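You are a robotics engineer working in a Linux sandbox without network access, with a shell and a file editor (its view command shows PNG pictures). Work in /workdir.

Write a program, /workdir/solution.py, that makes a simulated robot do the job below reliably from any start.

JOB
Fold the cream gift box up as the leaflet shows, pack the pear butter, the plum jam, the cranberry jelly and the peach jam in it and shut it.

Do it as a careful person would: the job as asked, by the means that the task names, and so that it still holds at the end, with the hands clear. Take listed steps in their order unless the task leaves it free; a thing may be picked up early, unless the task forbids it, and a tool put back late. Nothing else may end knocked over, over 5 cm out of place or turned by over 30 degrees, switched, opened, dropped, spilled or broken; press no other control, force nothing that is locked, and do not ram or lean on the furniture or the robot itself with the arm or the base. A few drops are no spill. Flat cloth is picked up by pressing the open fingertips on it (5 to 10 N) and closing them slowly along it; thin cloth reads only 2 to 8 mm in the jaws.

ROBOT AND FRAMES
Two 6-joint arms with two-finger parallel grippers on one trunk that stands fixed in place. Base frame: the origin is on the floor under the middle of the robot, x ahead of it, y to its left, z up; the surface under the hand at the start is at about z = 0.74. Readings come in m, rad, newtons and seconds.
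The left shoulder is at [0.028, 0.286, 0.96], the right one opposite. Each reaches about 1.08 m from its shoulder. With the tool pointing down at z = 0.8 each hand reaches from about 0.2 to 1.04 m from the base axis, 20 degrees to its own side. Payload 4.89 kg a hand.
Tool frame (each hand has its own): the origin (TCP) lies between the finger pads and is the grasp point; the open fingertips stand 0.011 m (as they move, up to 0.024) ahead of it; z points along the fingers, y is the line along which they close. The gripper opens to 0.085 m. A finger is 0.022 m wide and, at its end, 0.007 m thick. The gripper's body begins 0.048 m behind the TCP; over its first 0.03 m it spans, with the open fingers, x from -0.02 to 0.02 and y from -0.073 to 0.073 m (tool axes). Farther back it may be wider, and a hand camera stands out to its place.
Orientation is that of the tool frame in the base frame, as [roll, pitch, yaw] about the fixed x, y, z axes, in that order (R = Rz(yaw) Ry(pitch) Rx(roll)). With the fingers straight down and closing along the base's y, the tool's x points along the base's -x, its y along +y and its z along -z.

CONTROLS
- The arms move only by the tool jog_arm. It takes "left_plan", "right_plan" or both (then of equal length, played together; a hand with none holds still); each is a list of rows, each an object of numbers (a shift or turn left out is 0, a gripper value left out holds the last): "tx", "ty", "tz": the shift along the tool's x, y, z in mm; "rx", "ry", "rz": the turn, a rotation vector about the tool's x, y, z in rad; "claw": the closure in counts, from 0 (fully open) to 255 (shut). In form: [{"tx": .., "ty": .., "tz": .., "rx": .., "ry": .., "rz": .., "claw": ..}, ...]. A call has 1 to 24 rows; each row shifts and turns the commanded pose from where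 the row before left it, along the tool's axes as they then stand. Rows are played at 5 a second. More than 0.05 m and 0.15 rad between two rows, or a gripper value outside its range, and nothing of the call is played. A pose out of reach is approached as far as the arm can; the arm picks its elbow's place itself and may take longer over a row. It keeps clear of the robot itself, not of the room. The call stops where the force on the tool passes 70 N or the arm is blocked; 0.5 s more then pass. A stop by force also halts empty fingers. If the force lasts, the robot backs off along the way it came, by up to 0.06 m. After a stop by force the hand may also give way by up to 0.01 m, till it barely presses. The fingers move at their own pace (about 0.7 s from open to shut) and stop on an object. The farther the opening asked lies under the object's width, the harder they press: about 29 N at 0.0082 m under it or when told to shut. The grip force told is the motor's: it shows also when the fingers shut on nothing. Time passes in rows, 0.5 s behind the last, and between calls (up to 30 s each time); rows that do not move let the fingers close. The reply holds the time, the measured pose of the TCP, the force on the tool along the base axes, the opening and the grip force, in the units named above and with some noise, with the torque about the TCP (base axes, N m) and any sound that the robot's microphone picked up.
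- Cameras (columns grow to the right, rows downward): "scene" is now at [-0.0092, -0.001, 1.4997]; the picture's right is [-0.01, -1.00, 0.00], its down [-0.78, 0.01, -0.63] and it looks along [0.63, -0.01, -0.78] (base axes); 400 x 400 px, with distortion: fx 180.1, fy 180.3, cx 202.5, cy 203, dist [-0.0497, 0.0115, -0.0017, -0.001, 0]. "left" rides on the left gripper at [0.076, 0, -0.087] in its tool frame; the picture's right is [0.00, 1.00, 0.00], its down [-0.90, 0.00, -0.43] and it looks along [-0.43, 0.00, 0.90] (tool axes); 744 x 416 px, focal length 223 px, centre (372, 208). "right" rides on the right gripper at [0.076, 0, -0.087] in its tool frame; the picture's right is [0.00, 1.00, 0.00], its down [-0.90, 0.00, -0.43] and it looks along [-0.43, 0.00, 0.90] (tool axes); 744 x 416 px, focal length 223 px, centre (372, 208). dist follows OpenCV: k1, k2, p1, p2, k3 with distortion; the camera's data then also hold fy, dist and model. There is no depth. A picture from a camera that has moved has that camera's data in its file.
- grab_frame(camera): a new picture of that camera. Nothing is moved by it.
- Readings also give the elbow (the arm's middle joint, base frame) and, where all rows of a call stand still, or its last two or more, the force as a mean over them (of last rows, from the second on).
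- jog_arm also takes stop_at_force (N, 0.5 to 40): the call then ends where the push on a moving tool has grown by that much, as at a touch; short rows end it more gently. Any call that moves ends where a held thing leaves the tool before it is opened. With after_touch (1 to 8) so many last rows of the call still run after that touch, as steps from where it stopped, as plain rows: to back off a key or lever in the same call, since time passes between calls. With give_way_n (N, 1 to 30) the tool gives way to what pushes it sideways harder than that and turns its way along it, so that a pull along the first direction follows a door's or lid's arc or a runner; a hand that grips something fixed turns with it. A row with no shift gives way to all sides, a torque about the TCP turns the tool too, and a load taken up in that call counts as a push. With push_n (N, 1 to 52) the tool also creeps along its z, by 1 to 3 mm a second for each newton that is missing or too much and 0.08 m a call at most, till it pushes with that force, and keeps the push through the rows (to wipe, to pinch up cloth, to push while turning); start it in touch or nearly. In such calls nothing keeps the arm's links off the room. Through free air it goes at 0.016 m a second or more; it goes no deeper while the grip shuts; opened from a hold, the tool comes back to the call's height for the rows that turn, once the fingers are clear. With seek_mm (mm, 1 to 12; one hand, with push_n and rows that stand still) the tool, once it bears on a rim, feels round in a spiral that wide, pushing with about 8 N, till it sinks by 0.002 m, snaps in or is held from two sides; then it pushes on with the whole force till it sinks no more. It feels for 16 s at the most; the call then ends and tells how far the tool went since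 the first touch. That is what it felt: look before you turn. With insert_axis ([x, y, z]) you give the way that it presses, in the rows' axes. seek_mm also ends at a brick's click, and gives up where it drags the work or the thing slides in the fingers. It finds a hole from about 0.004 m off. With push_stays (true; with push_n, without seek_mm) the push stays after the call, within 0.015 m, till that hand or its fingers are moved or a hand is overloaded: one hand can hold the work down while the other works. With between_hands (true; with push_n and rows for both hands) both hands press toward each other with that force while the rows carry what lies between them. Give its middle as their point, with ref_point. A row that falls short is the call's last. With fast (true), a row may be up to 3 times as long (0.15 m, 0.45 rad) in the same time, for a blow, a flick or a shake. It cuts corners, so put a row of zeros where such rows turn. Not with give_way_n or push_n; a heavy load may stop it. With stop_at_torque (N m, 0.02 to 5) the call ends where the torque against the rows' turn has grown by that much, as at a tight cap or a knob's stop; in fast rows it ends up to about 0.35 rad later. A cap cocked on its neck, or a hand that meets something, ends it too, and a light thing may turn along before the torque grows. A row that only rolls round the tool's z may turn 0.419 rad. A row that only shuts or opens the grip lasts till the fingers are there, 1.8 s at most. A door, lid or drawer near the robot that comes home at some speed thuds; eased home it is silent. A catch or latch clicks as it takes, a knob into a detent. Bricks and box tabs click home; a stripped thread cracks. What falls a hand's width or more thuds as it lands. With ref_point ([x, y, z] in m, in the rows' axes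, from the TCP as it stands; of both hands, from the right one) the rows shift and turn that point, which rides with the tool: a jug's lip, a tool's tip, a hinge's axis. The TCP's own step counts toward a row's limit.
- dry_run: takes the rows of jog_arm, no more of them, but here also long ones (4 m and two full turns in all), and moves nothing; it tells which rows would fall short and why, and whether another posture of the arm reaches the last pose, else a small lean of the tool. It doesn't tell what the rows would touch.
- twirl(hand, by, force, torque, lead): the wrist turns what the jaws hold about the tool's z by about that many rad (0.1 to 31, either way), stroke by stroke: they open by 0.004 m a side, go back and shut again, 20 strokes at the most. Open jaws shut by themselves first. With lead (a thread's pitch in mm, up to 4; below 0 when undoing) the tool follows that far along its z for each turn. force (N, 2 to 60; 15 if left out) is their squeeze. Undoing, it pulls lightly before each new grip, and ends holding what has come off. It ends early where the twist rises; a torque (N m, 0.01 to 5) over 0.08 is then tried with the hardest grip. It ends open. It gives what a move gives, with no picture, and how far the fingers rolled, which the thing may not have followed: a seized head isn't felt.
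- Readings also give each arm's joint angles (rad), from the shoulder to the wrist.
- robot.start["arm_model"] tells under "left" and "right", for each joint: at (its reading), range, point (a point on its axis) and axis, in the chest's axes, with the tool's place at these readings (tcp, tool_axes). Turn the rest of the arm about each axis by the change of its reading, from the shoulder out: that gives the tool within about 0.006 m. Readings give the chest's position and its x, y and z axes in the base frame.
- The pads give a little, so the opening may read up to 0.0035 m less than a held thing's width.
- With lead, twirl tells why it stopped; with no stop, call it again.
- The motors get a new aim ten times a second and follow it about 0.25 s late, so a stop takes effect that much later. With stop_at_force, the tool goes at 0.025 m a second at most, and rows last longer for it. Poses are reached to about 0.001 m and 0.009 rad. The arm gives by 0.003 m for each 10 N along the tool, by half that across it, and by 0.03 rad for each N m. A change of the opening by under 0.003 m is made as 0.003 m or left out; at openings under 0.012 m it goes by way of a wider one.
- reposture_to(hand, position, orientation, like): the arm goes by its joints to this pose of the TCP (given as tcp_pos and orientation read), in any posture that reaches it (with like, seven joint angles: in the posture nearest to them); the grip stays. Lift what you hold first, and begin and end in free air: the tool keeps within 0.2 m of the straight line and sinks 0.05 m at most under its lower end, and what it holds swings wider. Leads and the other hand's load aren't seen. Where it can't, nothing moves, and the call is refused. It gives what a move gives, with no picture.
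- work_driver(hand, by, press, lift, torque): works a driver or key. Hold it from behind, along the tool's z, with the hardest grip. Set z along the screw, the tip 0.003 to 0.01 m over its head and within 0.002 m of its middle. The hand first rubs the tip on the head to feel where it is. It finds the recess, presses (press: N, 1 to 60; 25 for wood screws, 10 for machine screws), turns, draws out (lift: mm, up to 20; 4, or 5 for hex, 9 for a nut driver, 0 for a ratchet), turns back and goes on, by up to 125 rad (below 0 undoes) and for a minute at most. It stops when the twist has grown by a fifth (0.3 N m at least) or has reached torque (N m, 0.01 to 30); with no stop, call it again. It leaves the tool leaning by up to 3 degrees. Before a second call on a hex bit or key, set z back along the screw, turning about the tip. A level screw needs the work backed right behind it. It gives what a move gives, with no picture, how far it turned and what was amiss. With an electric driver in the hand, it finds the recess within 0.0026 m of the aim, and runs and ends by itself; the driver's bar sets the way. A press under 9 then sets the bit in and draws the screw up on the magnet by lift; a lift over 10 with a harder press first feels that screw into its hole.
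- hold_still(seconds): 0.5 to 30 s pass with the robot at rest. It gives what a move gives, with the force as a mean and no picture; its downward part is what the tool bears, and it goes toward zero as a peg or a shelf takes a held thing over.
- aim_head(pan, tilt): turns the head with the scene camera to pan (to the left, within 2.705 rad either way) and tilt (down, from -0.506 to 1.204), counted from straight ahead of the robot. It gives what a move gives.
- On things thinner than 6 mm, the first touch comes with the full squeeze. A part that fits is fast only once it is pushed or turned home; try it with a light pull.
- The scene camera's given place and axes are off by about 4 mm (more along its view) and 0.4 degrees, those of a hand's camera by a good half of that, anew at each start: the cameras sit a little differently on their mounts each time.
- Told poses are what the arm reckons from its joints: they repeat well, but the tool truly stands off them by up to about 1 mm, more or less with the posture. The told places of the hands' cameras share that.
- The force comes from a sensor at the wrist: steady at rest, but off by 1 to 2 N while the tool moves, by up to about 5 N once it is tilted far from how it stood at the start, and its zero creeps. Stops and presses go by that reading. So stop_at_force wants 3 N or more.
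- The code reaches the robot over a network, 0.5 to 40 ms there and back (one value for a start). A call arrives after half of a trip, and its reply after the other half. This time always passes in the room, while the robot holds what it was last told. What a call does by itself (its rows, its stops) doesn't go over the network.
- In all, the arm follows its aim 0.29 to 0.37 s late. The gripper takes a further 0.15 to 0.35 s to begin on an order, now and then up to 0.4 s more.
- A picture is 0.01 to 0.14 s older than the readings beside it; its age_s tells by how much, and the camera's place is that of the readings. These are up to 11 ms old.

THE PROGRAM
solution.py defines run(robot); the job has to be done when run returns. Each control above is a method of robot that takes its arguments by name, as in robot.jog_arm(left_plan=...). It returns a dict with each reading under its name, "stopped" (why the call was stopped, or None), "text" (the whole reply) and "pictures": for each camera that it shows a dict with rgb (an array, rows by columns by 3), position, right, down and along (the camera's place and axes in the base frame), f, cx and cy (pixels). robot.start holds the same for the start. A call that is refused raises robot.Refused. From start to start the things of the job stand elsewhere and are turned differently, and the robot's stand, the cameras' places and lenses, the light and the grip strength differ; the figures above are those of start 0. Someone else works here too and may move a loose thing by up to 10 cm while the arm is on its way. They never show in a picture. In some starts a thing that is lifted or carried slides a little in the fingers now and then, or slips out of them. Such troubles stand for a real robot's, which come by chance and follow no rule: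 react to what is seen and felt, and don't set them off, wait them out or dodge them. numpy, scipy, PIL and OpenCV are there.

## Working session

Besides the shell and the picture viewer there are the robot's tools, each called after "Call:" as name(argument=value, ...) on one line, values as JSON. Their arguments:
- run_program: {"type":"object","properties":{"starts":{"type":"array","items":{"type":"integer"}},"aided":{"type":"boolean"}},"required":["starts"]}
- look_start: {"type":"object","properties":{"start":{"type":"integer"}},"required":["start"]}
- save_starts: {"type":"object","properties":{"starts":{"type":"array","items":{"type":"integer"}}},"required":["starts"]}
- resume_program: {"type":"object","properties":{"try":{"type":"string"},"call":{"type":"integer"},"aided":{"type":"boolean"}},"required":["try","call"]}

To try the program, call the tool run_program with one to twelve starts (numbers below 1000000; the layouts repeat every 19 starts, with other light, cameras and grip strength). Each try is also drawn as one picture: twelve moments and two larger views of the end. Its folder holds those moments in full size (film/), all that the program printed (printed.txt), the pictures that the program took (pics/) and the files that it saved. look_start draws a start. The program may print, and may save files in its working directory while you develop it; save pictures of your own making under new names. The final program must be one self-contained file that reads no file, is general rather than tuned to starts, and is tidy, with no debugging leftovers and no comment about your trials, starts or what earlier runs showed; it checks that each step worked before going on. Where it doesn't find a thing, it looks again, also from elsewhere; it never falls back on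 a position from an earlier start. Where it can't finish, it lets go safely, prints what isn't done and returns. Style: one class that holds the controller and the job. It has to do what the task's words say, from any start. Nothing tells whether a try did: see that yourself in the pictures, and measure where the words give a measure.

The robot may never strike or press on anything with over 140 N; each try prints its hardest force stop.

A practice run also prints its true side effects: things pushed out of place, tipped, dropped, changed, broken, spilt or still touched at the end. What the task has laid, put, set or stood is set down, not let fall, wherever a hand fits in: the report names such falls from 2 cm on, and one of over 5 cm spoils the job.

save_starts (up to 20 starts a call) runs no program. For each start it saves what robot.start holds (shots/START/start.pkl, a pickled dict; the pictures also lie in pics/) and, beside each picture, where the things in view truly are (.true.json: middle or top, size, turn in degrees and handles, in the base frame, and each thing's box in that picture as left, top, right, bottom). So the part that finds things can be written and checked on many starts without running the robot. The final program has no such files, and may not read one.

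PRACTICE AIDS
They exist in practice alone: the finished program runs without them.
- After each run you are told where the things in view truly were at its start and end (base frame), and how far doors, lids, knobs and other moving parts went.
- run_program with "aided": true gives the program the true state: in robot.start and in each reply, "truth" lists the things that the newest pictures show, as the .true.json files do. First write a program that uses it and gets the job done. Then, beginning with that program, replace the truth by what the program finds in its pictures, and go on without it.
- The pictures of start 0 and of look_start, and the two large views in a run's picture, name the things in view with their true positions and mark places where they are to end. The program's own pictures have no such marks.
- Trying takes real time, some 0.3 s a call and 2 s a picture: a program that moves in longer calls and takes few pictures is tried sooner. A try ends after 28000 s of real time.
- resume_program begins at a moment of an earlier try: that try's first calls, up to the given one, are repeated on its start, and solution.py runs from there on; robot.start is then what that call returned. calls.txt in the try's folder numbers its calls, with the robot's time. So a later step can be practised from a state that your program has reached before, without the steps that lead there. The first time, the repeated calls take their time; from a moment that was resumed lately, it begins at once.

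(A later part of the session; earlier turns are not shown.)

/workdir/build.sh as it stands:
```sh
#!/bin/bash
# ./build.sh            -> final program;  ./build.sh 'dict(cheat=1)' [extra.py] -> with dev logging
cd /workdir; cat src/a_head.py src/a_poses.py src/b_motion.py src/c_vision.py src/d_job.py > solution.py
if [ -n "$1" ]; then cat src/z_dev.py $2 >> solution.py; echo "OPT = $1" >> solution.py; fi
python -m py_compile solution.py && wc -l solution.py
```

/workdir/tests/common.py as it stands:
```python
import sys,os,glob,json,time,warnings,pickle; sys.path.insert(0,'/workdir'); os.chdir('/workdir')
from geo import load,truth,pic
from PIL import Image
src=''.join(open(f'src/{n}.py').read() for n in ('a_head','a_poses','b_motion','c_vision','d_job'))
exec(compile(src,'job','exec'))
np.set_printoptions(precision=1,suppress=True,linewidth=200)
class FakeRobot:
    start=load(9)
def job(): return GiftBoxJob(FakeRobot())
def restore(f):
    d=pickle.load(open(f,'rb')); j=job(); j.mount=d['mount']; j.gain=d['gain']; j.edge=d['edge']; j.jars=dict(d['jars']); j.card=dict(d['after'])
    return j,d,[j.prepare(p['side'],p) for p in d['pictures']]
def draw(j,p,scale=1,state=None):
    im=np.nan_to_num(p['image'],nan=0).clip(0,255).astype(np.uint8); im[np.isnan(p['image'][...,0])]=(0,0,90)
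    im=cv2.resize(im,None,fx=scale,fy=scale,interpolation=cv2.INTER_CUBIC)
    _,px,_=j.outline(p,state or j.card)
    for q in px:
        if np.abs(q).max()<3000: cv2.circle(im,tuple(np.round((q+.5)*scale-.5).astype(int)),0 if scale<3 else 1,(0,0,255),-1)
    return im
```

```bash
        before = dict(s.card); r = super().read_card(pictures, creases); t = s.true()
        s.dump('look', pictures=pictures, before=before, expected=creases, after=dict(s.card))
        s.log(f"LOOK {r:.2f} at {s.card['x']:.0f} {s.card['y']:.0f} {s.card['yaw']:.1f} moved {np.hypot(s.card['x'] - before['x'], s.card['y'] - before['y']):.1f} " + ' '.join(f'{abbr(n)}={s.card[n]:.0f}' + (f'({t[n]:.0f})' if t else '') for n in dict.fromkeys([*creases, 'back', 'front'])))
        return r
    def jerr(s, n):
        t = s.robot.T.get(n); return f"{n[:4]} {s.jars[n].round()}" + (f" e{s.jars[n] - np.array(t['centre'][:2]) * 1000}" + (f" TILT{t['tilt']}" if t.get('tilt') else '') if t else '')
    def find_jars(s, pictures, names, xs, ys):
        before = dict(s.jars); r = super().find_jars(pictures, names, xs, ys)
        if xs[1] - xs[0] > 1.5 or not r: s.dump('jars', pictures=pictures, after=dict(s.card), before=before, names=names, xs=xs, ys=ys)
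        if xs[1] - xs[0] != 2.5 or not r: s.log(f'JARS {r} ' + ' '.join(s.jerr(n) for n in names if n in s.jars) + f' score {[round(float(m.max()), 2) for n, m in s.jar_maps(pictures, xs, ys).items() if n in names] if len(xs) < 100 else ""}')
        return r
    def match_blank(s, pictures):
        r = super().match_blank(pictures); say(f"  [{s.robot.n}] match {r:.2f} {s.card['x']:.0f} {s.card['y']:.0f} {s.card['yaw']:.0f} edge {s.edge}"); return r
    def attempt(s, action):
        f = getattr(action, 'func', action); tag = f"{f.__name__} {getattr(action, 'args', '')}"; n = s.robot.n
        if f.__name__ != 'folded' and '_is_' not in f.__name__: pickle.dump({k: v for k, v in vars(s).items() if k not in ('robot', 'reading', 'aim')}, open(f'state_{n:03d}.pkl', 'wb'))
        def logged():
            try: return action()
            except Exception as e: say(f'[{s.robot.n}] TROUBLE {e!r}'); raise
        r = super().attempt(logged); s.log(f'STEP from {n}: {tag} -> {r}')
        if r is not None and not r and 'work_place' not in tag and 'blank_is' not in tag: print(f'[{s.robot.n}] check failed: {tag}')
        return r
def run(robot):
    job = Dev(Spy(robot))
    if 'state' in OPT:
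        vars(job).update(pickle.loads(OPT['state'])); steps = list(job.plan()); k = [s[0] for s in steps].index(OPT['step'])
        job.plan = lambda: steps[k:k + OPT.get('count', 99)]
    if 'main' in OPT: OPT['main'](job)
    else: job.run()
EOF
cat > resume.sh <<'EOF'
#!/bin/bash
# ./resume.sh RUN CALL 'step name' [count] [extra.py]  -> dev build that resumes at a step's start
cd /workdir; S=$(python -c "import pickle;print(repr(open('runs/$1/state_%03d.pkl'%$2,'rb').read()))")
./build.sh "dict(n=$2,step=\"$3\",count=${4:-99},state=$S)" $5
EOF
chmod +x resume.sh; cat > /tmp/e4.py <<'EOF'
s=open('/workdir/tests/t_kin.py').read()
a=s.index('class K('); b=s.index('    def force(')
s=s[:a]+'''class K(GiftBoxJob):
    thick=0
    def find_things(s): pass
    def find_jars(s,p,names,xs,ys):
        s.jars[names[0]]=s.in_base((np.array([*JARS[names[0]],0]),tool(),None))[0][:2]; return True
    def centre_jar(s,*a): return True
    def match_blank(s,*a): return 1
    def read_card(s,p,e=()): return 1
    def note(s,r): s.reading=r; s.clicks+=1
'''+s[b:]
s=s.replace("'crease_tuck':2}","'crease_tuck':2,'roll_side':6}").replace("'run','<lambda>'","'run','<lambda>','attempt','achieve'")
open('/workdir/tests/t_kin.py','w').write(s)
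EOF
python /tmp/e4.py; cd tests; python t_kin.py 1 2>&1 | cut -c1-200 | awk '!seen[$0]++' | head -70
```

```text
l drag_to_edge:904/drag:884 finger/outerL=0.4@-146,16,1 finger/table=2.1@-142,15,-1
r drag_to_edge:904/drag:884 finger/outerR=0.3@146,16,1 finger/table=2.1@143,15,-1
l drag_to_edge:904/drag:885 finger/outerL=0.3@-137,-14,1 finger/table=2.1@-138,11,-1 finger/fearL=0.3@-143,-57,1
r drag_to_edge:904/drag:885 finger/outerR=0.3@134,-38,1 finger/table=2.1@135,-45,-1
l drag_to_edge:904/drag:885 finger/fearL=0.3@-142,-100,1 finger/table=2.1@-143,-85,-1
r drag_to_edge:904/drag:885 finger/fearR=0.3@132,-60,1 finger/outerR=0.3@139,-56,1 finger/table=2.1@133,-77,-1
l drag_to_edge:904/drag:884 finger/outerL=0.3@-146,16,1 finger/table=2.1@-139,14,-1
r drag_to_edge:904/drag:884 finger/outerR=0.3@146,16,1 finger/table=2.1@139,14,-1
l drag_to_edge:904/drag:885 finger/outerL=0.3@-137,-22,1 finger/table=2.1@-139,-18,-1 finger/fearL=0.3@-142,-58,1
r drag_to_edge:904/drag:885 finger/outerR=0.3@138,-22,1 finger/table=2.1@139,-18,-1 finger/fearR=0.3@143,-57,1
l fold_back_wall:939 finger/front=-6.9@-9,-88,1
l fold_back_wall:941 finger/front=-3.1@-6,-91,1
l fold_back_wall:943 finger/base=0.7@-60,-14,1 finger/table=2.5@-59,-14,-1
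l fold_back_wall:947 finger/innerL=0.3@-191,19,1 finger/table=2.5@-189,22,-1
l fold_front_wall:959 finger/base=0.3@-84,10,1 link/outerL=2.8@-158,2,1 link/topL=2.4@-163,2,1 link/innerL=1.5@-173,1,1 palm/wingL=4.0@-137,56,104 finger/table=2.2@-82,10,-1 link/table=3.5@-174,2,-1
r fold_front_wall:960 finger/front=4.0@31,-118,1
r fold_front_wall:961 finger/front=-6.0@44,-118,1
l fold_ears:984/hold_box:974 finger/base=0.4@-50,1,1 finger/table=2.4@-51,2,-1
r fold_ears:990 finger/bearR=-7.2@143,68,17 link/wingR=2.7@142,56,114 cam/fearR=3.6@137,-65,49
r fold_ears:990 finger/fearR=-7.2@131,-64,26 link/fearR=3.6@140,-66,47 link/bearR=0.8@97,5,45 block/wingR=3.9@142,56,124
r fold_ears:991 link/bearR=2.1@97,5,45 block/wingR=4.0@142,56,124
l crease_wall_top:999 link/lid=1.2@88,56,97 link/fearR=-0.5@95,-29,59 link/bearR=2.2@95,25,57 link/wingR=1.2@88,56,96
l crease_wall_top:1001 link/front=-0.4@92,-56,63 link/lid=1.2@88,56,81 link/fearR=-3.8@95,-29,59 link/bearR=-3.8@95,29,59 finger/outerR=0.3@114,-14,1 link/wingR=1.2@92,56,83 finger/table=2.4@115,-14,-
r crease_wall_top:1002 block/table=-0.8@311,-18,-1
r crease_wall_top:1003 finger/innerR=-6.6@224,-53,1
r crease_wall_top:1004 finger/innerR=-4.2@211,-50,1
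l crease_wall_top:1005 link/lid=1.2@88,56,108 link/wingR=1.2@92,56,107
l lock_side:1042/hold_box:974 finger/base=0.4@-50,1,1 finger/table=2.4@-51,2,-1
r lock_side:1044/raise_side:1027 block/table=-0.8@248,-18,-1 arm={'q1': -14, 'sing': 24, 'q7': -5, 'D': np.float64(0.289), 'W': array([ 0.4, -0.4,  0.8]), 'w1': array([ 0.3, -0.5,  0.8]), 'E': array([
r lock_side:1044/raise_side:1028 link/innerR=-15.8@199,-20,53 palm/innerR=3.9@199,-53,53 finger/topR=1.4@161,-33,5 finger/innerR=-7.3@174,-41,21
r raise_side:1030/square_walls:1016 finger/back=-0.9@81,56,61 finger/lid=0.1@83,56,63 link/wingR=-1.2@106,56,101 finger/bearR=3.2@93,56,62 finger/wingR=1.7@88,56,65
r raise_side:1030/square_walls:1020 finger/front=-1.1@42,-56,51
r lock_side:1046/roll_side:1036 finger/innerR=-6.7@191,-14,43
r lock_side:1046/roll_side:1036 finger/innerR=-7.1@196,-14,50 link/innerR=-5.5@199,-32,53
r lock_side:1046/roll_side:1036 link/innerR=-18.7@196,-20,50
r lock_side:1046/roll_side:1036 finger/fearR=0.7@96,-8,30 link/innerR=-13.5@191,-14,43
r lock_side:1046/roll_side:1036 finger/fearR=-1.4@96,-8,30
r lock_side:1046/roll_side:1036 finger/fearR=-2.1@96,-11,29
r lock_side:1046/roll_side:1036 finger/fearR=-2.2@96,-11,29
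r lock_side:1046/roll_side:1036 finger/fearR=-1.1@96,-8,27
r lock_side:1046/roll_side:1036 finger/fearR=-2.1@96,-11,21
r lock_side:1046/roll_side:1036 finger/fearR=-4.5@96,-11,15 link/fearR=3.9@96,-11,49
r lock_side:1046/roll_side:1036 finger/fearR=-2.3@96,-11,15 link/fearR=2.3@96,-14,50
r lock_side:1046/roll_side:1036 finger/fearR=-0.9@96,-7,47 link/fearR=1.5@96,-14,50
l fold_ears:990 finger/bearL=-7.2@-140,67,32 link/wingL=2.7@-142,56,114 cam/fearL=3.6@-137,-65,49
l fold_ears:990 finger/fearL=-7.1@-143,-67,20 link/fearL=3.6@-140,-66,47 link/bearL=0.8@-97,5,45 block/wingL=3.9@-142,56,124
l fold_ears:991 link/bearL=2.1@-97,5,45 block/wingL=4.0@-142,56,124
r crease_wall_top:999 link/lid=1.2@-88,56,97 link/fearL=-0.5@-95,-29,59 link/bearL=2.2@-95,25,57 link/wingL=1.2@-124,56,104
r crease_wall_top:1001 link/front=-0.4@-92,-56,63 link/lid=1.2@-88,56,81 link/fearL=-3.8@-95,-29,59 link/bearL=-3.8@-95,29,59 finger/outerL=0.3@-113,-14,1 link/wingL=1.2@-124,56,89 finger/table=2.4@-1
l crease_wall_top:1002 block/table=-0.8@-311,-18,-1
l crease_wall_top:1003 finger/innerL=-6.6@-224,-53,1
l crease_wall_top:1004 finger/innerL=-4.1@-211,-53,1
r crease_wall_top:1005 link/lid=1.2@-88,56,108 link/wingL=1.2@-103,56,110
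l lock_side:1044/raise_side:1027 block/table=-0.8@-252,-18,-1 arm={'q1': -14, 'sing': 24, 'q7': 5, 'D': np.float64(0.289), 'W': array([0.4, 0.4, 0.8]), 'w1': array([0.3, 0.5, 0.8]), 'E': array([0.4, 0
l lock_side:1044/raise_side:1028 link/innerL=-15.8@-199,-20,53 palm/innerL=3.9@-199,-53,53 finger/topL=1.4@-161,-33,5 finger/innerL=-7.3@-175,-47,22
l lock_side:1046/roll_side:1036 finger/innerL=-6.4@-191,-14,44
l lock_side:1046/roll_side:1036 finger/innerL=-6.9@-195,-20,48 link/innerL=-5.5@-199,-32,53
l lock_side:1046/roll_side:1036 link/innerL=-18.7@-199,-17,53
l lock_side:1046/roll_side:1036 finger/fearL=0.7@-96,-8,30 link/innerL=-13.8@-189,-23,41
l lock_side:1046/roll_side:1036 finger/fearL=-1.4@-96,-8,30
l lock_side:1046/roll_side:1036 finger/fearL=-2.1@-96,-11,29
l lock_side:1046/roll_side:1036 finger/fearL=-2.2@-96,-11,29
l lock_side:1046/roll_side:1036 finger/fearL=-1.2@-96,-8,27
l lock_side:1046/roll_side:1036 finger/fearL=-2.1@-96,-11,21
l lock_side:1046/roll_side:1036 finger/fearL=-4.5@-96,-14,15 link/fearL=3.9@-96,-11,49
l lock_side:1046/roll_side:1036 finger/fearL=-2.4@-96,-11,15 link/fearL=2.3@-96,-14,50
l lock_side:1046/roll_side:1036 finger/fearL=-0.9@-96,-7,47 link/fearL=1.5@-96,-14,50
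r slide_onto_table:924/slide:894 finger/fearR=-0.8@93,-11,27 finger/outerR=-3.3@96,-10,31 link/outerR=0.7@96,-14,64 finger/topR=-0.4@90,-8,64 link/topR=0.7@96,-14,64 finger/innerR=-3.3@90,-11,61 link/
l crease_tuck:1092 finger/tuck=-7.3@-48,56,188 link/tuck=-8.9@-34,56,230 finger/lid=-4.7@-50,56,171 link/lid=-1.6@-63,56,173
l crease_tuck:1093 finger/lid=-6.5@-41,56,173 finger/tuck=-6.5@-41,56,173
```

```bash
cd /workdir/tests; python t_kin.py 2>&1 | cut -c1-260 | awk '!seen[$0]++' | tail -12; cd ..; ./build.sh 'dict()'
```

```text
r lock_side:1044/raise_side:1027 arm={'q1': -14, 'sing': 24, 'q7': -5, 'D': np.float64(0.289), 'W': array([ 0.4, -0.4,  0.8]), 'w1': array([ 0.3, -0.5,  0.8]), 'E': array([ 0.4, -0.5,  1.2])}
l lock_side:1044/raise_side:1027 arm={'q1': -14, 'sing': 24, 'q7': 5, 'D': np.float64(0.289), 'W': array([0.4, 0.4, 0.8]), 'w1': array([0.3, 0.5, 0.8]), 'E': array([0.4, 0.5, 1.2])}
l shut_lid:1137/fold_wings:1111 arm={'q1': 26, 'sing': 64, 'q7': -9, 'D': np.float64(0.478), 'W': array([0.4, 0.1, 0.9]), 'w1': array([0.5, 0.2, 0.8]), 'E': array([0.4, 0.3, 1.2])}
r shut_lid:1137/fold_wings:1111 arm={'q1': 26, 'sing': 64, 'q7': 9, 'D': np.float64(0.478), 'W': array([ 0.4, -0.1,  0.9]), 'w1': array([ 0.5, -0.2,  0.8]), 'E': array([ 0.4, -0.3,  1.2])}
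l let_go:433/grip:404 arm={'q1': 26, 'sing': 64, 'q7': -9, 'D': np.float64(0.478), 'W': array([0.4, 0.1, 0.9]), 'w1': array([0.5, 0.2, 0.8]), 'E': array([0.4, 0.3, 1.2])}
l fold_wings:1113/let_go:434 arm={'q1': 29, 'sing': 62, 'q7': -10, 'D': np.float64(0.439), 'W': array([0.4, 0.1, 0.9]), 'w1': array([0.4, 0.2, 0.8]), 'E': array([0.4, 0.2, 1.2])}
r let_go:433/grip:404 arm={'q1': 26, 'sing': 64, 'q7': 9, 'D': np.float64(0.478), 'W': array([ 0.4, -0.1,  0.9]), 'w1': array([ 0.5, -0.2,  0.8]), 'E': array([ 0.4, -0.3,  1.2])}
r lead_tuck_in:1122/let_go:434 arm={'q1': 29, 'sing': 62, 'q7': 10, 'D': np.float64(0.439), 'W': array([ 0.4, -0.1,  0.9]), 'w1': array([ 0.4, -0.2,  0.8]), 'E': array([ 0.4, -0.2,  1.2])}
The box is folded, packed and shut.
668.9 s {'pear butter': array([726.,  29.]), 'plum jam': array([681.,  29.]), 'cranberry jelly': array([726., -29.]), 'peach jam': array([681., -29.])}
1289 solution.py
```

Call:
run_program(starts=[1,2,3,4,5,6], aided=true)

```text
start 1: the program ran to its end; ended at 546 s after 272 calls; force stops 6, the hardest at 70 N; side effects: none; picture: runs/038_start1/film.png
truly, at the start (base frame, m): cream gift box middle [0.708, 0.053, 0.741], turned -80.0 degrees; pear butter middle [0.731, 0.348, 0.758], turned -56.0 degrees; cream gift box inside top [0.712, 0.054, 0.742], turned -80.0 degrees; plum jam middle [0.61, 0.31, 0.758], turned 92.0 degrees; cranberry jelly middle [0.829, -0.287, 0.758], turned 157.0 degrees; peach jam middle [0.721, -0.34, 0.758], turned 164.0 degrees; cream gift box left inner wall middle [0.674, 0.243, 0.741], turned to 0.0 degrees (shut 90.0, open 0.0); cream gift box left wall top middle [0.68, 0.211, 0.741], turned to 0.0 degrees (shut 90.0, open 0.0); cream gift box left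 outer wall middle [0.686, 0.178, 0.741], turned to -0.0 degrees (shut 90.0, open 0.0); cream gift box left back ear middle [0.771, 0.185, 0.741], turned to 0.0 degrees (shut 90.0, open 0.0); cream gift box left front ear middle [0.603, 0.154, 0.741], turned to -0.0 degrees (shut 90.0, open 0.0); cream gift box left lid wing middle [0.86, 0.193, 0.741], turned to 0.0 degrees (shut 90.0, open 0.0); cream gift box right front ear middle [0.645, -0.078, 0.741], turned to -0.0 degrees (shut 90.0, open 0.0); cream gift box right inner wall middle [0.743, -0.137, 0.741], turned to 0.0 degrees (shut 90.0, open 0.0); cream gift box back wall middle [0.794, 0.069, 0.741], turned to -0.0 degrees (shut 90.0, open 0.0); cream gift box right wall top middle [0.737, -0.104, 0.741], turned to 0.0 degrees (shut 90.0, open 0.0)
truly, at the end (base frame, m): cream gift box middle [0.582, 0.013, 0.741], turned -88.0 degrees; pear butter middle [0.731, 0.348, 0.758], turned -56.0 degrees; cream gift box inside top [0.586, 0.013, 0.742], turned -88.0 degrees; plum jam middle [0.639, 0.35, 0.758], turned 92.0 degrees; cranberry jelly middle [0.829, -0.287, 0.758], turned 157.0 degrees; peach jam middle [0.721, -0.34, 0.758], turned 164.0 degrees; cream gift box right inner wall middle [0.588, -0.166, 0.769], turned to 1.1 degrees (shut 90.0, open 0.0); cream gift box right lid wing middle [0.658, -0.096, 0.858], turned to 0.6 degrees (shut 90.0, open 0.0); cream gift box left lid wing middle [0.651, 0.126, 0.858], turned to 0.0 degrees (shut 90.0, open 0.0); cream gift box left front ear middle [0.515, 0.128, 0.77], turned to -12.8 degrees (shut 90.0, open 0.0); cream gift box left inner wall middle [0.576, 0.206, 0.741], turned to 0.5 degrees (shut 90.0, open 0.0); cream gift box right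 wall top middle [0.588, -0.146, 0.743], turned to 52.0 degrees (shut 90.0, open 0.0); cream gift box right front ear middle [0.552, -0.084, 0.772], turned to 84.2 degrees (shut 90.0, open 0.0); cream gift box left wall top middle [0.577, 0.173, 0.741], turned to -0.5 degrees (shut 90.0, open 0.0); cream gift box right outer wall middle [0.587, -0.114, 0.741], turned to 0.0 degrees (shut 90.0, open 0.0); cream gift box left outer wall middle [0.578, 0.14, 0.741], turned to 0.1 degrees (shut 90.0, open 0.0)
truly, parts that move: cream gift box left inner wall turns from 90 (shut) to 0 (open) degrees: 0 at the start, 0 to 0.9 on the way, 0.5 at the end; cream gift box left wall top turns from 90 (shut) to 0 (open) degrees: 0 at the start, -0.8 to 0.9 on the way, -0.5 at the end; cream gift box left outer wall turns from 90 (shut) to 0 (open) degrees: -0 at the start, -0.1 to 0.3 on the way, 0.1 at the end; cream gift box left back ear turns from 90 (shut) to 0 (open) degrees: 0 at the start, -27.6 to 0 on the way, -13.1 at the end; cream gift box left front ear turns from 90 (shut) to 0 (open) degrees: -0 at the start, -27.7 to -0 on the way, -12.8 at the end; cream gift box left lid wing turns from 90 (shut) to 0 (open) degrees: 0 at the start, 0 to 0 on the way, 0 at the end; cream gift box right front ear turns from 90 (shut) to 0 (open) degrees: -0 at the start, -27.7 to 148.1 on the way, 84.2 at the end; cream gift box right inner wall turns from 90 (shut) to 0 (open) degrees: 0 at the start, -0.1 to 10.6 on the way, 1.1 at the end
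Trouble: a move was stopped: stopped in row 14 (right hand): the force on the tool passed its limit at 70 N (the readings are from after the stop); the commanded pose is now the measured one.
[151] check failed: folded ({'right wall top': 35},)
Trouble: a move was stopped: stopped in row 4 (right hand): the force on the tool passed its limit at 70 N (the readings are from after the stop); the commanded pose is now the measured one.
[190] check failed: side_is_locked (1,)
Trouble: a move was stopped: stopped in row 4 (right hand): the force on the tool passed its limit at 70 N (the readings are from after the stop); the commanded pose is now the measured one.
[210] check failed: side_is_locked (1,)
Trouble: a move was stopped: stopped in row 4 (right hand): the force on the tool passed its limit at 70 N (the readings are from after the stop); the commanded pose is now the measured one.
[231] check failed: side_is_locked (1,)
Trouble: a move was stopped: stopped in row 4 (right hand): the force on the tool passed its limit at 70 N (the readings are from after the stop); the commanded pose is now the measured one.
[251] check failed: side_is_locked (1,)
Trouble: a move was stopped: stopped in row 5 (right hand): the force on the tool passed its limit at 70 N (the readings are from after the stop); the commanded pose is now the measured one.
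[272] check failed: side_is_locked (1,)
Not done: lock the right wall; fold the left ears; crease the left wall's top; lock the left wall; slide the box back from the edge; pack the pear butter; pack the plum jam; pack the cranberry jelly; pack the peach jam; fold the tuck flap; shut the lid.

start 2: the program ran to its end; ended at 785 s after 375 calls; force stops 1, the hardest at 70 N; side effects: none; picture: runs/038_start2/film.png
truly, at the start (base frame, m): cream gift box middle [0.747, -0.149, 0.741], turned -69.0 degrees; pear butter middle [0.764, 0.345, 0.758], turned 136.0 degrees; cream gift box inside top [0.751, -0.147, 0.742], turned -69.0 degrees; plum jam middle [0.977, 0.115, 0.758], turned 137.0 degrees; cranberry jelly middle [0.637, -0.413, 0.758], turned -81.0 degrees; peach jam middle [0.764, -0.446, 0.758], turned -71.0 degrees; cream gift box right front ear middle [0.709, -0.289, 0.741], turned to -0.0 degrees (shut 90.0, open 0.0); cream gift box right inner wall middle [0.815, -0.33, 0.741], turned to 0.0 degrees (shut 90.0, open 0.0); cream gift box right wall top middle [0.803, -0.299, 0.741], turned to 0.0 degrees (shut 90.0, open 0.0); cream gift box right outer wall middle [0.792, -0.268, 0.741], turned to -0.0 degrees (shut 90.0, open 0.0); cream gift box left inner wall middle [0.679, 0.032, 0.741], turned to 0.0 degrees (shut 90.0, open 0.0); cream gift box front wall middle [0.666, -0.179, 0.741], turned to 0.0 degrees (shut 90.0, open 0.0); cream gift box left wall top middle [0.691, 0.001, 0.741], turned to 0.0 degrees (shut 90.0, open 0.0); cream gift box left front ear middle [0.626, -0.068, 0.741], turned to -0.0 degrees (shut 90.0, open 0.0); cream gift box left outer wall middle [0.702, -0.03, 0.741], turned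 to -0.0 degrees (shut 90.0, open 0.0); cream gift box right back ear middle [0.869, -0.229, 0.741], turned to 0.0 degrees (shut 90.0, open 0.0)
truly, at the end (base frame, m): cream gift box middle [0.576, 0.0, 0.741], turned -88.0 degrees; cream gift box inside top [0.58, 0.0, 0.742], turned -88.0 degrees; plum jam middle [0.911, 0.29, 0.758], turned 137.0 degrees; cranberry jelly middle [0.637, -0.413, 0.758], turned -81.0 degrees; peach jam middle [0.764, -0.446, 0.758], turned -71.0 degrees; cream gift box right lid wing middle [0.64, -0.108, 0.859], turned to 0.0 degrees (shut 90.0, open 0.0); cream gift box left lid wing middle [0.632, 0.113, 0.859], turned to -0.4 degrees (shut 90.0, open 0.0); cream gift box right wall top middle [0.58, -0.094, 0.803], turned to 88.1 degrees (shut 90.0, open 0.0); cream gift box left wall top middle [0.573, 0.094, 0.803], turned to 85.6 degrees (shut 90.0, open 0.0); cream gift box right outer wall middle [0.58, -0.096, 0.772], turned to 89.6 degrees (shut 90.0, open 0.0); cream gift box right inner wall middle [0.58, -0.091, 0.773], turned to 92.3 degrees (shut 90.0, open 0.0); cream gift box left outer wall middle [0.573, 0.096, 0.772], turned to 89.6 degrees (shut 90.0, open 0.0); cream gift box left inner wall middle [0.573, 0.091, 0.773], turned to 93.7 degrees (shut 90.0, open 0.0); cream gift box right back ear middle [0.612, -0.092, 0.771], turned to 89.5 degrees (shut 90.0, open 0.0); cream gift box left back ear middle [0.605, 0.095, 0.771], turned to 89.5 degrees (shut 90.0, open 0.0); cream gift box tuck flap middle [0.639, 0.003, 0.941], turned to -0.6 degrees (shut 90.0, open 0.0)
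truly, parts that move: cream gift box right front ear turns from 90 (shut) to 0 (open) degrees: -0 at the start, -21.3 to 152.5 on the way, 89.5 at the end; cream gift box right inner wall turns from 90 (shut) to 0 (open) degrees: 0 at the start, 0 to 104.3 on the way, 92.3 at the end; cream gift box right wall top turns from 90 (shut) to 0 (open) degrees: 0 at the start, 0 to 104.1 on the way, 88.1 at the end; cream gift box right outer wall turns from 90 (shut) to 0 (open) degrees: -0 at the start, -0.1 to 90.4 on the way, 89.6 at the end; cream gift box left inner wall turns from 90 (shut) to 0 (open) degrees: 0 at the start, 0 to 100.7 on the way, 93.7 at the end; cream gift box front wall turns from 90 (shut) to 0 (open) degrees: 0 at the start, 0 to 146.7 on the way, 88.4 at the end; cream gift box left wall top turns from 90 (shut) to 0 (open) degrees: 0 at the start, -1 to 104.1 on the way, 85.6 at the end; cream gift box left front ear turns from 90 (shut) to 0 (open) degrees: -0 at the start, -21.3 to 146.1 on the way, 89.5 at the end
[132] check failed: folded ({'right back ear': 72, 'right front ear': 72},)
Trouble: a move was stopped: stopped in row 14 (right hand): the force on the tool passed its limit at 70 N (the readings are from after the stop); the commanded pose is now the measured one.
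[169] check failed: folded ({'right wall top': 35},)
[303] check failed: side_is_locked (-1,)
[321] check failed: side_is_locked (-1,)
[339] check failed: side_is_locked (-1,)
[357] check failed: side_is_locked (-1,)
[375] check failed: side_is_locked (-1,)
Not done: lock the left wall; slide the box back from the edge; pack the pear butter; pack the plum jam; pack the cranberry jelly; pack the peach jam; fold the tuck flap; shut the lid.

start 3: the program ran to its end; ended at 807 s after 383 calls; force stops 2, the hardest at 70 N; side effects: none; picture: runs/038_start3/film.png
truly, at the start (base frame, m): cream gift box middle [0.717, 0.041, 0.741], turned -115.0 degrees; pear butter middle [0.916, 0.381, 0.758], turned 136.0 degrees; cream gift box inside top [0.721, 0.039, 0.742], turned -115.0 degrees; plum jam middle [0.811, 0.269, 0.758], turned 153.0 degrees; cranberry jelly middle [0.892, -0.279, 0.758], turned 65.0 degrees; peach jam middle [0.777, -0.367, 0.758], turned 146.0 degrees; cream gift box left front ear middle [0.688, 0.184, 0.741], turned to -0.0 degrees (shut 90.0, open 0.0); cream gift box left inner wall middle [0.797, 0.217, 0.741], turned to 0.0 degrees (shut 90.0, open 0.0); cream gift box left wall top middle [0.783, 0.187, 0.741], turned to 0.0 degrees (shut 90.0, open 0.0); cream gift box left outer wall middle [0.77, 0.156, 0.741], turned to -0.0 degrees (shut 90.0, open 0.0); cream gift box front wall middle [0.638, 0.077, 0.741], turned to 0.0 degrees (shut 90.0, open 0.0); cream gift box left back ear middle [0.844, 0.113, 0.741], turned to 0.0 degrees (shut 90.0, open 0.0)
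truly, at the end (base frame, m): cream gift box middle [0.583, 0.005, 0.741], turned -88.0 degrees; cream gift box inside top [0.587, 0.006, 0.742], turned -88.0 degrees; plum jam middle [0.818, 0.32, 0.758], turned 153.0 degrees; cranberry jelly middle [0.892, -0.279, 0.758], turned 65.0 degrees; peach jam middle [0.777, -0.367, 0.758], turned 146.0 degrees; cream gift box right lid wing middle [0.645, -0.104, 0.859], turned to 0.0 degrees (shut 90.0, open 0.0); cream gift box left lid wing middle [0.639, 0.118, 0.859], turned to 0.0 degrees (shut 90.0, open 0.0); cream gift box right wall top middle [0.585, -0.088, 0.803], turned to 89.4 degrees (shut 90.0, open 0.0); cream gift box left wall top middle [0.58, 0.099, 0.803], turned to 84.7 degrees (shut 90.0, open 0.0); cream gift box right outer wall middle [0.585, -0.091, 0.772], turned to 89.6 degrees (shut 90.0, open 0.0); cream gift box right inner wall middle [0.585, -0.086, 0.773], turned to 91.0 degrees (shut 90.0, open 0.0); cream gift box left outer wall middle [0.58, 0.101, 0.772], turned to 89.6 degrees (shut 90.0, open 0.0); cream gift box left inner wall middle [0.58, 0.096, 0.773], turned to 94.6 degrees (shut 90.0, open 0.0); cream gift box left back ear middle [0.612, 0.1, 0.771], turned to 89.5 degrees (shut 90.0, open 0.0); cream gift box tuck flap middle [0.646, 0.007, 0.941], turned to -0.5 degrees (shut 90.0, open 0.0); cream gift box lid middle [0.642, 0.007, 0.858], turned to -0.7 degrees (shut 90.0, open 0.0)
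truly, parts that move: cream gift box left front ear turns from 90 (shut) to 0 (open) degrees: -0 at the start, -25.4 to 148.4 on the way, 89.5 at the end; cream gift box left inner wall turns from 90 (shut) to 0 (open) degrees: 0 at the start, 0 to 102.3 on the way, 94.6 at the end; cream gift box left wall top turns from 90 (shut) to 0 (open) degrees: 0 at the start, -1 to 104.2 on the way, 84.7 at the end; cream gift box left outer wall turns from 90 (shut) to 0 (open) degrees: -0 at the start, -0.1 to 90.4 on the way, 89.6 at the end; cream gift box front wall turns from 90 (shut) to 0 (open) degrees: 0 at the start, 0 to 148.2 on the way, 88.7 at the end; cream gift box left back ear turns from 90 (shut) to 0 (open) degrees: 0 at the start, -24.3 to 153.5 on the way, 89.5 at the end; cream gift box right inner wall turns from 90 (shut) to 0 (open) degrees: 0 at the start, 0 to 95 on the way, 91 at the end; cream gift box right wall top turns from 90 (shut) to 0 (open) degrees: 0 at the start, 0 to 104.1 on the way, 89.4 at the end
Trouble: a move was stopped: stopped in row 5 (right hand): the force on the tool passed its limit at 70 N (the readings are from after the stop); the commanded pose is now the measured one.
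[171] check failed: side_is_locked (1,)
Trouble: a move was stopped: stopped in row 5 (right hand): the force on the tool passed its limit at 70 N (the readings are from after the stop); the commanded pose is now the measured one.
[192] check failed: side_is_locked (1,)
[311] check failed: side_is_locked (-1,)
[329] check failed: side_is_locked (-1,)
[347] check failed: side_is_locked (-1,)
[365] check failed: side_is_locked (-1,)
[383] check failed: side_is_locked (-1,)
Not done: lock the left wall; slide the box back from the edge; pack the pear butter; pack the plum jam; pack the cranberry jelly; pack the peach jam; fold the tuck flap; shut the lid.

start 4: the program ran to its end; ended at 525 s after 247 calls; force stops 5, the hardest at 70 N; side effects: none; picture: runs/038_start4/film.png
truly, at the start (base frame, m): cream gift box middle [0.664, -0.123, 0.741], turned -95.0 degrees; pear butter middle [0.653, 0.338, 0.758], turned -14.0 degrees; cream gift box inside top [0.668, -0.124, 0.742], turned -95.0 degrees; plum jam middle [0.601, 0.222, 0.758], turned 136.0 degrees; cranberry jelly middle [0.767, -0.444, 0.758], turned -163.0 degrees; peach jam middle [0.834, -0.356, 0.758], turned -119.0 degrees; cream gift box left inner wall middle [0.682, 0.069, 0.741], turned to 0.0 degrees (shut 90.0, open 0.0); cream gift box left wall top middle [0.679, 0.036, 0.741], turned to 0.0 degrees (shut 90.0, open 0.0); cream gift box right front ear middle [0.569, -0.234, 0.741], turned to -0.0 degrees (shut 90.0, open 0.0); cream gift box right wall top middle [0.65, -0.283, 0.741], turned to 0.0 degrees (shut 90.0, open 0.0); cream gift box right inner wall middle [0.647, -0.316, 0.741], turned to 0.0 degrees (shut 90.0, open 0.0); cream gift box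 left front ear middle [0.59, 0.002, 0.741], turned to -0.0 degrees (shut 90.0, open 0.0); cream gift box left outer wall middle [0.676, 0.003, 0.741], turned to -0.0 degrees (shut 90.0, open 0.0); cream gift box right outer wall middle [0.653, -0.25, 0.741], turned to -0.0 degrees (shut 90.0, open 0.0); cream gift box left back ear middle [0.76, -0.013, 0.741], turned to 0.0 degrees (shut 90.0, open 0.0); cream gift box right back ear middle [0.739, -0.249, 0.741], turned to 0.0 degrees (shut 90.0, open 0.0)
truly, at the end (base frame, m): cream gift box middle [0.534, 0.014, 0.741], turned -88.0 degrees; pear butter middle [0.653, 0.338, 0.758], turned -14.0 degrees; cream gift box inside top [0.538, 0.014, 0.742], turned -88.0 degrees; plum jam middle [0.737, 0.304, 0.758], turned 135.0 degrees; cranberry jelly middle [0.767, -0.444, 0.758], turned -163.0 degrees; peach jam middle [0.834, -0.356, 0.758], turned -119.0 degrees; cream gift box right inner wall middle [0.539, -0.164, 0.77], turned to 1.1 degrees (shut 90.0, open 0.0); cream gift box right lid wing middle [0.606, -0.095, 0.858], turned to 0.0 degrees (shut 90.0, open 0.0); cream gift box left lid wing middle [0.599, 0.127, 0.858], turned to 0.0 degrees (shut 90.0, open 0.0); cream gift box left front ear middle [0.465, 0.129, 0.77], turned to -12.9 degrees (shut 90.0, open 0.0); cream gift box left inner wall middle [0.527, 0.207, 0.741], turned to 0.5 degrees (shut 90.0, open 0.0); cream gift box right wall top middle [0.539, -0.146, 0.743], turned to 55.4 degrees (shut 90.0, open 0.0); cream gift box right front ear middle [0.502, -0.082, 0.773], turned to 87.7 degrees (shut 90.0, open 0.0); cream gift box left wall top middle [0.528, 0.174, 0.741], turned to -0.5 degrees (shut 90.0, open 0.0); cream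 gift box left outer wall middle [0.529, 0.141, 0.741], turned to 0.0 degrees (shut 90.0, open 0.0); cream gift box right outer wall middle [0.538, -0.113, 0.741], turned to 0.0 degrees (shut 90.0, open 0.0)
truly, parts that move: cream gift box left inner wall turns from 90 (shut) to 0 (open) degrees: 0 at the start, 0 to 1 on the way, 0.5 at the end; cream gift box left wall top turns from 90 (shut) to 0 (open) degrees: 0 at the start, -0.9 to 0.8 on the way, -0.5 at the end; cream gift box right front ear turns from 90 (shut) to 0 (open) degrees: -0 at the start, -27.7 to 153.5 on the way, 87.7 at the end; cream gift box right wall top turns from 90 (shut) to 0 (open) degrees: 0 at the start, 0 to 101.7 on the way, 55.4 at the end; cream gift box right inner wall turns from 90 (shut) to 0 (open) degrees: 0 at the start, 0 to 10.2 on the way, 1.1 at the end; cream gift box left front ear turns from 90 (shut) to 0 (open) degrees: -0 at the start, -27.7 to -0 on the way, -12.9 at the end; cream gift box left outer wall turns from 90 (shut) to 0 (open) degrees: -0 at the start, -0.1 to 0.3 on the way, 0 at the end; cream gift box right outer wall turns from 90 (shut) to 0 (open) degrees: -0 at the start, -0.1 to 0.2 on the way, 0 at the end
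Trouble: a move was stopped: stopped in row 3 (right hand): the force on the tool passed its limit at 70 N (the readings are from after the stop); the commanded pose is now the measured one.
[166] check failed: side_is_locked (1,)
Trouble: a move was stopped: stopped in row 4 (right hand): the force on the tool passed its limit at 70 N (the readings are from after the stop); the commanded pose is now the measured one.
[187] check failed: side_is_locked (1,)
Trouble: a move was stopped: stopped in row 4 (right hand): the force on the tool passed its limit at 70 N (the readings are from after the stop); the commanded pose is now the measured one.
[207] check failed: side_is_locked (1,)
Trouble: a move was stopped: stopped in row 4 (right hand): the force on the tool passed its limit at 70 N (the readings are from after the stop); the commanded pose is now the measured one.
[227] check failed: side_is_locked (1,)
Trouble: a move was stopped: stopped in row 4 (right hand): the force on the tool passed its limit at 70 N (the readings are from after the stop); the commanded pose is now the measured one.
[247] check failed: side_is_locked (1,)
Not done: lock the right wall; fold the left ears; crease the left wall's top; lock the left wall; slide the box back from the edge; pack the pear butter; pack the plum jam; pack the cranberry jelly; pack the peach jam; fold the tuck flap; shut the lid.

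start 5: the program ran to its end; ended at 164 s after 122 calls; force stops 0; side effects: none; picture: runs/038_start5/film.png
truly, at the start (base frame, m): cream gift box middle [0.657, 0.034, 0.741], turned -78.0 degrees; pear butter middle [0.562, 0.263, 0.758], turned 137.0 degrees; cream gift box inside top [0.661, 0.035, 0.742], turned -78.0 degrees; plum jam middle [0.617, 0.338, 0.758], turned 9.0 degrees; cranberry jelly middle [0.667, -0.317, 0.758], turned -90.0 degrees; peach jam middle [0.842, -0.255, 0.758], turned -174.0 degrees; cream gift box left inner wall middle [0.615, 0.223, 0.741], turned to 0.0 degrees (shut 90.0, open 0.0); cream gift box left wall top middle [0.622, 0.191, 0.741], turned to 0.0 degrees (shut 90.0, open 0.0); cream gift box left outer wall middle [0.63, 0.158, 0.741], turned to -0.0 degrees (shut 90.0, open 0.0); cream gift box left back ear middle [0.715, 0.168, 0.741], turned to 0.0 degrees (shut 90.0, open 0.0); cream gift box left front ear middle [0.548, 0.131, 0.741], turned to -0.0 degrees (shut 90.0, open 0.0); cream gift box right front ear middle [0.599, -0.1, 0.741], turned to -0.0 degrees (shut 90.0, open 0.0); cream gift box left lid wing middle [0.803, 0.18, 0.741], turned to 0.0 degrees (shut 90.0, open 0.0); cream gift box right inner wall middle [0.698, -0.154, 0.741], turned to 0.0 degrees (shut 90.0, open 0.0); cream gift box right wall top middle [0.691, -0.122, 0.741], turned to 0.0 degrees (shut 90.0, open 0.0); cream gift box right outer wall middle [0.684, -0.09, 0.741], turned to -0.0 degrees (shut 90.0, open 0.0)
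truly, at the end (base frame, m): cream gift box middle [0.657, 0.034, 0.741], turned -78.0 degrees; pear butter middle [0.562, 0.263, 0.758], turned 137.0 degrees; cream gift box inside top [0.661, 0.035, 0.742], turned -78.0 degrees; plum jam middle [0.617, 0.338, 0.758], turned 9.0 degrees; cranberry jelly middle [0.667, -0.317, 0.758], turned -90.0 degrees; peach jam middle [0.842, -0.255, 0.758], turned -174.0 degrees; cream gift box left back ear middle [0.715, 0.168, 0.741], turned to 0.0 degrees (shut 90.0, open 0.0); cream gift box left lid wing middle [0.803, 0.18, 0.741], turned to 0.0 degrees (shut 90.0, open 0.0); cream gift box right inner wall middle [0.698, -0.154, 0.741], turned to 0.0 degrees (shut 90.0, open 0.0); cream gift box left inner wall middle [0.615, 0.223, 0.741], turned to 0.0 degrees (shut 90.0, open 0.0); cream gift box left wall top middle [0.622, 0.191, 0.741], turned to 0.0 degrees (shut 90.0, open 0.0); cream gift box right wall top middle [0.691, -0.122, 0.741], turned to 0.0 degrees (shut 90.0, open 0.0); cream gift box left outer wall middle [0.63, 0.158, 0.741], turned to -0.0 degrees (shut 90.0, open 0.0); cream gift box right outer wall middle [0.684, -0.09, 0.741], turned to -0.0 degrees (shut 90.0, open 0.0); cream gift box right back ear middle [0.766, -0.063, 0.741], turned to 0.0 degrees (shut 90.0, open 0.0); cream gift box back wall middle [0.742, 0.053, 0.741], turned to -0.0 degrees (shut 90.0, open 0.0)
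truly, parts that move: cream gift box left inner wall turns from 90 (shut) to 0 (open) degrees: 0 at the start, 0 to 0 on the way, 0 at the end; cream gift box left wall top turns from 90 (shut) to 0 (open) degrees: 0 at the start, 0 to 0 on the way, 0 at the end; cream gift box left outer wall turns from 90 (shut) to 0 (open) degrees: -0 at the start, -0 to -0 on the way, -0 at the end; cream gift box left back ear turns from 90 (shut) to 0 (open) degrees: 0 at the start, 0 to 0 on the way, 0 at the end; cream gift box left front ear turns from 90 (shut) to 0 (open) degrees: -0 at the start, -0 to -0 on the way, -0 at the end; cream gift box right front ear turns from 90 (shut) to 0 (open) degrees: -0 at the start, -0 to -0 on the way, -0 at the end; cream gift box left lid wing turns from 90 (shut) to 0 (open) degrees: 0 at the start, 0 to 0 on the way, 0 at the end; cream gift box right inner wall turns from 90 (shut) to 0 (open) degrees: 0 at the start, 0 to 0 on the way, 0 at the end
Trouble: the pear butter was not gripped.
Trouble: the pear butter was not gripped.
Trouble: the pear butter was not gripped.
Trouble: the pear butter was not gripped.
Not done: clear the jars off the work place; lay the blank at the table's edge; fold the back wall; fold the front wall; fold the right ears; crease the right wall's top; lock the right wall; fold the left ears; crease the left wall's top; lock the left wall; slide the box back from the edge; pack the pear butter; pack the plum jam; pack the cranberry jelly; pack the peach jam; fold the tuck flap; shut the lid.

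start 6: the program ran to its end; ended at 482 s after 231 calls; force stops 5, the hardest at 70 N; side effects: none; picture: runs/038_start6/film.png
truly, at the start (base frame, m): cream gift box middle [0.748, 0.066, 0.741], turned -151.0 degrees; pear butter middle [0.855, 0.331, 0.758], turned 129.0 degrees; cream gift box inside top [0.75, 0.063, 0.742], turned -151.0 degrees; plum jam middle [0.587, 0.333, 0.758], turned 100.0 degrees; cranberry jelly middle [0.71, -0.33, 0.758], turned 113.0 degrees; peach jam middle [0.608, -0.28, 0.758], turned -167.0 degrees; cream gift box front wall middle [0.706, 0.142, 0.741], turned to 0.0 degrees (shut 90.0, open 0.0); cream gift box right front ear middle [0.603, 0.083, 0.741], turned to -0.0 degrees (shut 90.0, open 0.0); cream gift box left front ear middle [0.81, 0.198, 0.741], turned to -0.0 degrees (shut 90.0, open 0.0); cream gift box right outer wall middle [0.637, 0.004, 0.741], turned to -0.0 degrees (shut 90.0, open 0.0); cream gift box right wall top middle [0.608, -0.012, 0.741], turned to 0.0 degrees (shut 90.0, open 0.0); cream gift box left outer wall middle [0.859, 0.128, 0.741], turned to -0.0 degrees (shut 90.0, open 0.0); cream gift box right inner wall middle [0.579, -0.028, 0.741], turned to 0.0 degrees (shut 90.0, open 0.0); cream gift box left wall top middle [0.888, 0.144, 0.741], turned to 0.0 degrees (shut 90.0, open 0.0); cream gift box right back ear middle [0.687, -0.066, 0.741], turned to 0.0 degrees (shut 90.0, open 0.0); cream gift box back wall middle [0.791, -0.01, 0.741], turned to -0.0 degrees (shut 90.0, open 0.0)
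truly, at the end (base frame, m): cream gift box middle [0.533, 0.013, 0.741], turned -89.0 degrees; pear butter middle [0.855, 0.331, 0.758], turned 129.0 degrees; cream gift box inside top [0.537, 0.013, 0.742], turned -89.0 degrees; plum jam middle [0.587, 0.333, 0.758], turned 100.0 degrees; cranberry jelly middle [0.71, -0.33, 0.758], turned 113.0 degrees; peach jam middle [0.608, -0.28, 0.758], turned -167.0 degrees; cream gift box right inner wall middle [0.536, -0.166, 0.769], turned to 1.0 degrees (shut 90.0, open 0.0); cream gift box left lid wing middle [0.605, 0.125, 0.858], turned to 0.0 degrees (shut 90.0, open 0.0); cream gift box right lid wing middle [0.609, -0.096, 0.858], turned to 0.0 degrees (shut 90.0, open 0.0); cream gift box left front ear middle [0.467, 0.129, 0.77], turned to -12.7 degrees (shut 90.0, open 0.0); cream gift box left inner wall middle [0.529, 0.206, 0.741], turned to 0.5 degrees (shut 90.0, open 0.0); cream gift box left wall top middle [0.53, 0.173, 0.741], turned to -0.5 degrees (shut 90.0, open 0.0); cream gift box right wall top middle [0.536, -0.146, 0.743], turned to 52.4 degrees (shut 90.0, open 0.0); cream gift box right front ear middle [0.501, -0.083, 0.772], turned to 85.4 degrees (shut 90.0, open 0.0); cream gift box left outer wall middle [0.53, 0.14, 0.741], turned to 0.2 degrees (shut 90.0, open 0.0); cream gift box right outer wall middle [0.535, -0.114, 0.741], turned to 0.0 degrees (shut 90.0, open 0.0)
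truly, parts that move: cream gift box front wall turns from 90 (shut) to 0 (open) degrees: 0 at the start, 0 to 150 on the way, 85 at the end; cream gift box right front ear turns from 90 (shut) to 0 (open) degrees: -0 at the start, -27.7 to 150.1 on the way, 85.4 at the end; cream gift box left front ear turns from 90 (shut) to 0 (open) degrees: -0 at the start, -27.7 to -0 on the way, -12.7 at the end; cream gift box right outer wall turns from 90 (shut) to 0 (open) degrees: -0 at the start, -0.1 to 0.2 on the way, 0 at the end; cream gift box right wall top turns from 90 (shut) to 0 (open) degrees: 0 at the start, 0 to 97.4 on the way, 52.4 at the end; cream gift box left outer wall turns from 90 (shut) to 0 (open) degrees: -0 at the start, -0.1 to 0.4 on the way, 0.2 at the end; cream gift box right inner wall turns from 90 (shut) to 0 (open) degrees: 0 at the start, 0 to 10.8 on the way, 1 at the end; cream gift box left wall top turns from 90 (shut) to 0 (open) degrees: 0 at the start, -0.9 to 1.2 on the way, -0.5 at the end
Trouble: a move was stopped: stopped in row 4 (right hand): the force on the tool passed its limit at 70 N (the readings are from after the stop); the commanded pose is now the measured one.
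[151] check failed: side_is_locked (1,)
Trouble: a move was stopped: stopped in row 4 (right hand): the force on the tool passed its limit at 70 N (the readings are from after the stop); the commanded pose is now the measured one.
[172] check failed: side_is_locked (1,)
Trouble: a move was stopped: stopped in row 5 (right hand): the force on the tool passed its limit at 70 N (the readings are from after the stop); the commanded pose is now the measured one.
[191] check failed: side_is_locked (1,)
Trouble: a move was stopped: stopped in row 5 (right hand): the force on the tool passed its limit at 70 N (the readings are from after the stop); the commanded pose is now the measured one.
[212] check failed: side_is_locked (1,)
Trouble: a move was stopped: stopped in row 4 (right hand): the force on the tool passed its limit at 70 N (the readings are from after the stop); the commanded pose is now the measured one.
[231] check failed: side_is_locked (1,)
Not done: lock the right wall; fold the left ears; crease the left wall's top; lock the left wall; slide the box back from the edge; pack the pear butter; pack the plum jam; pack the cranberry jelly; pack the peach jam; fold the tuck flap; shut the lid.
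```

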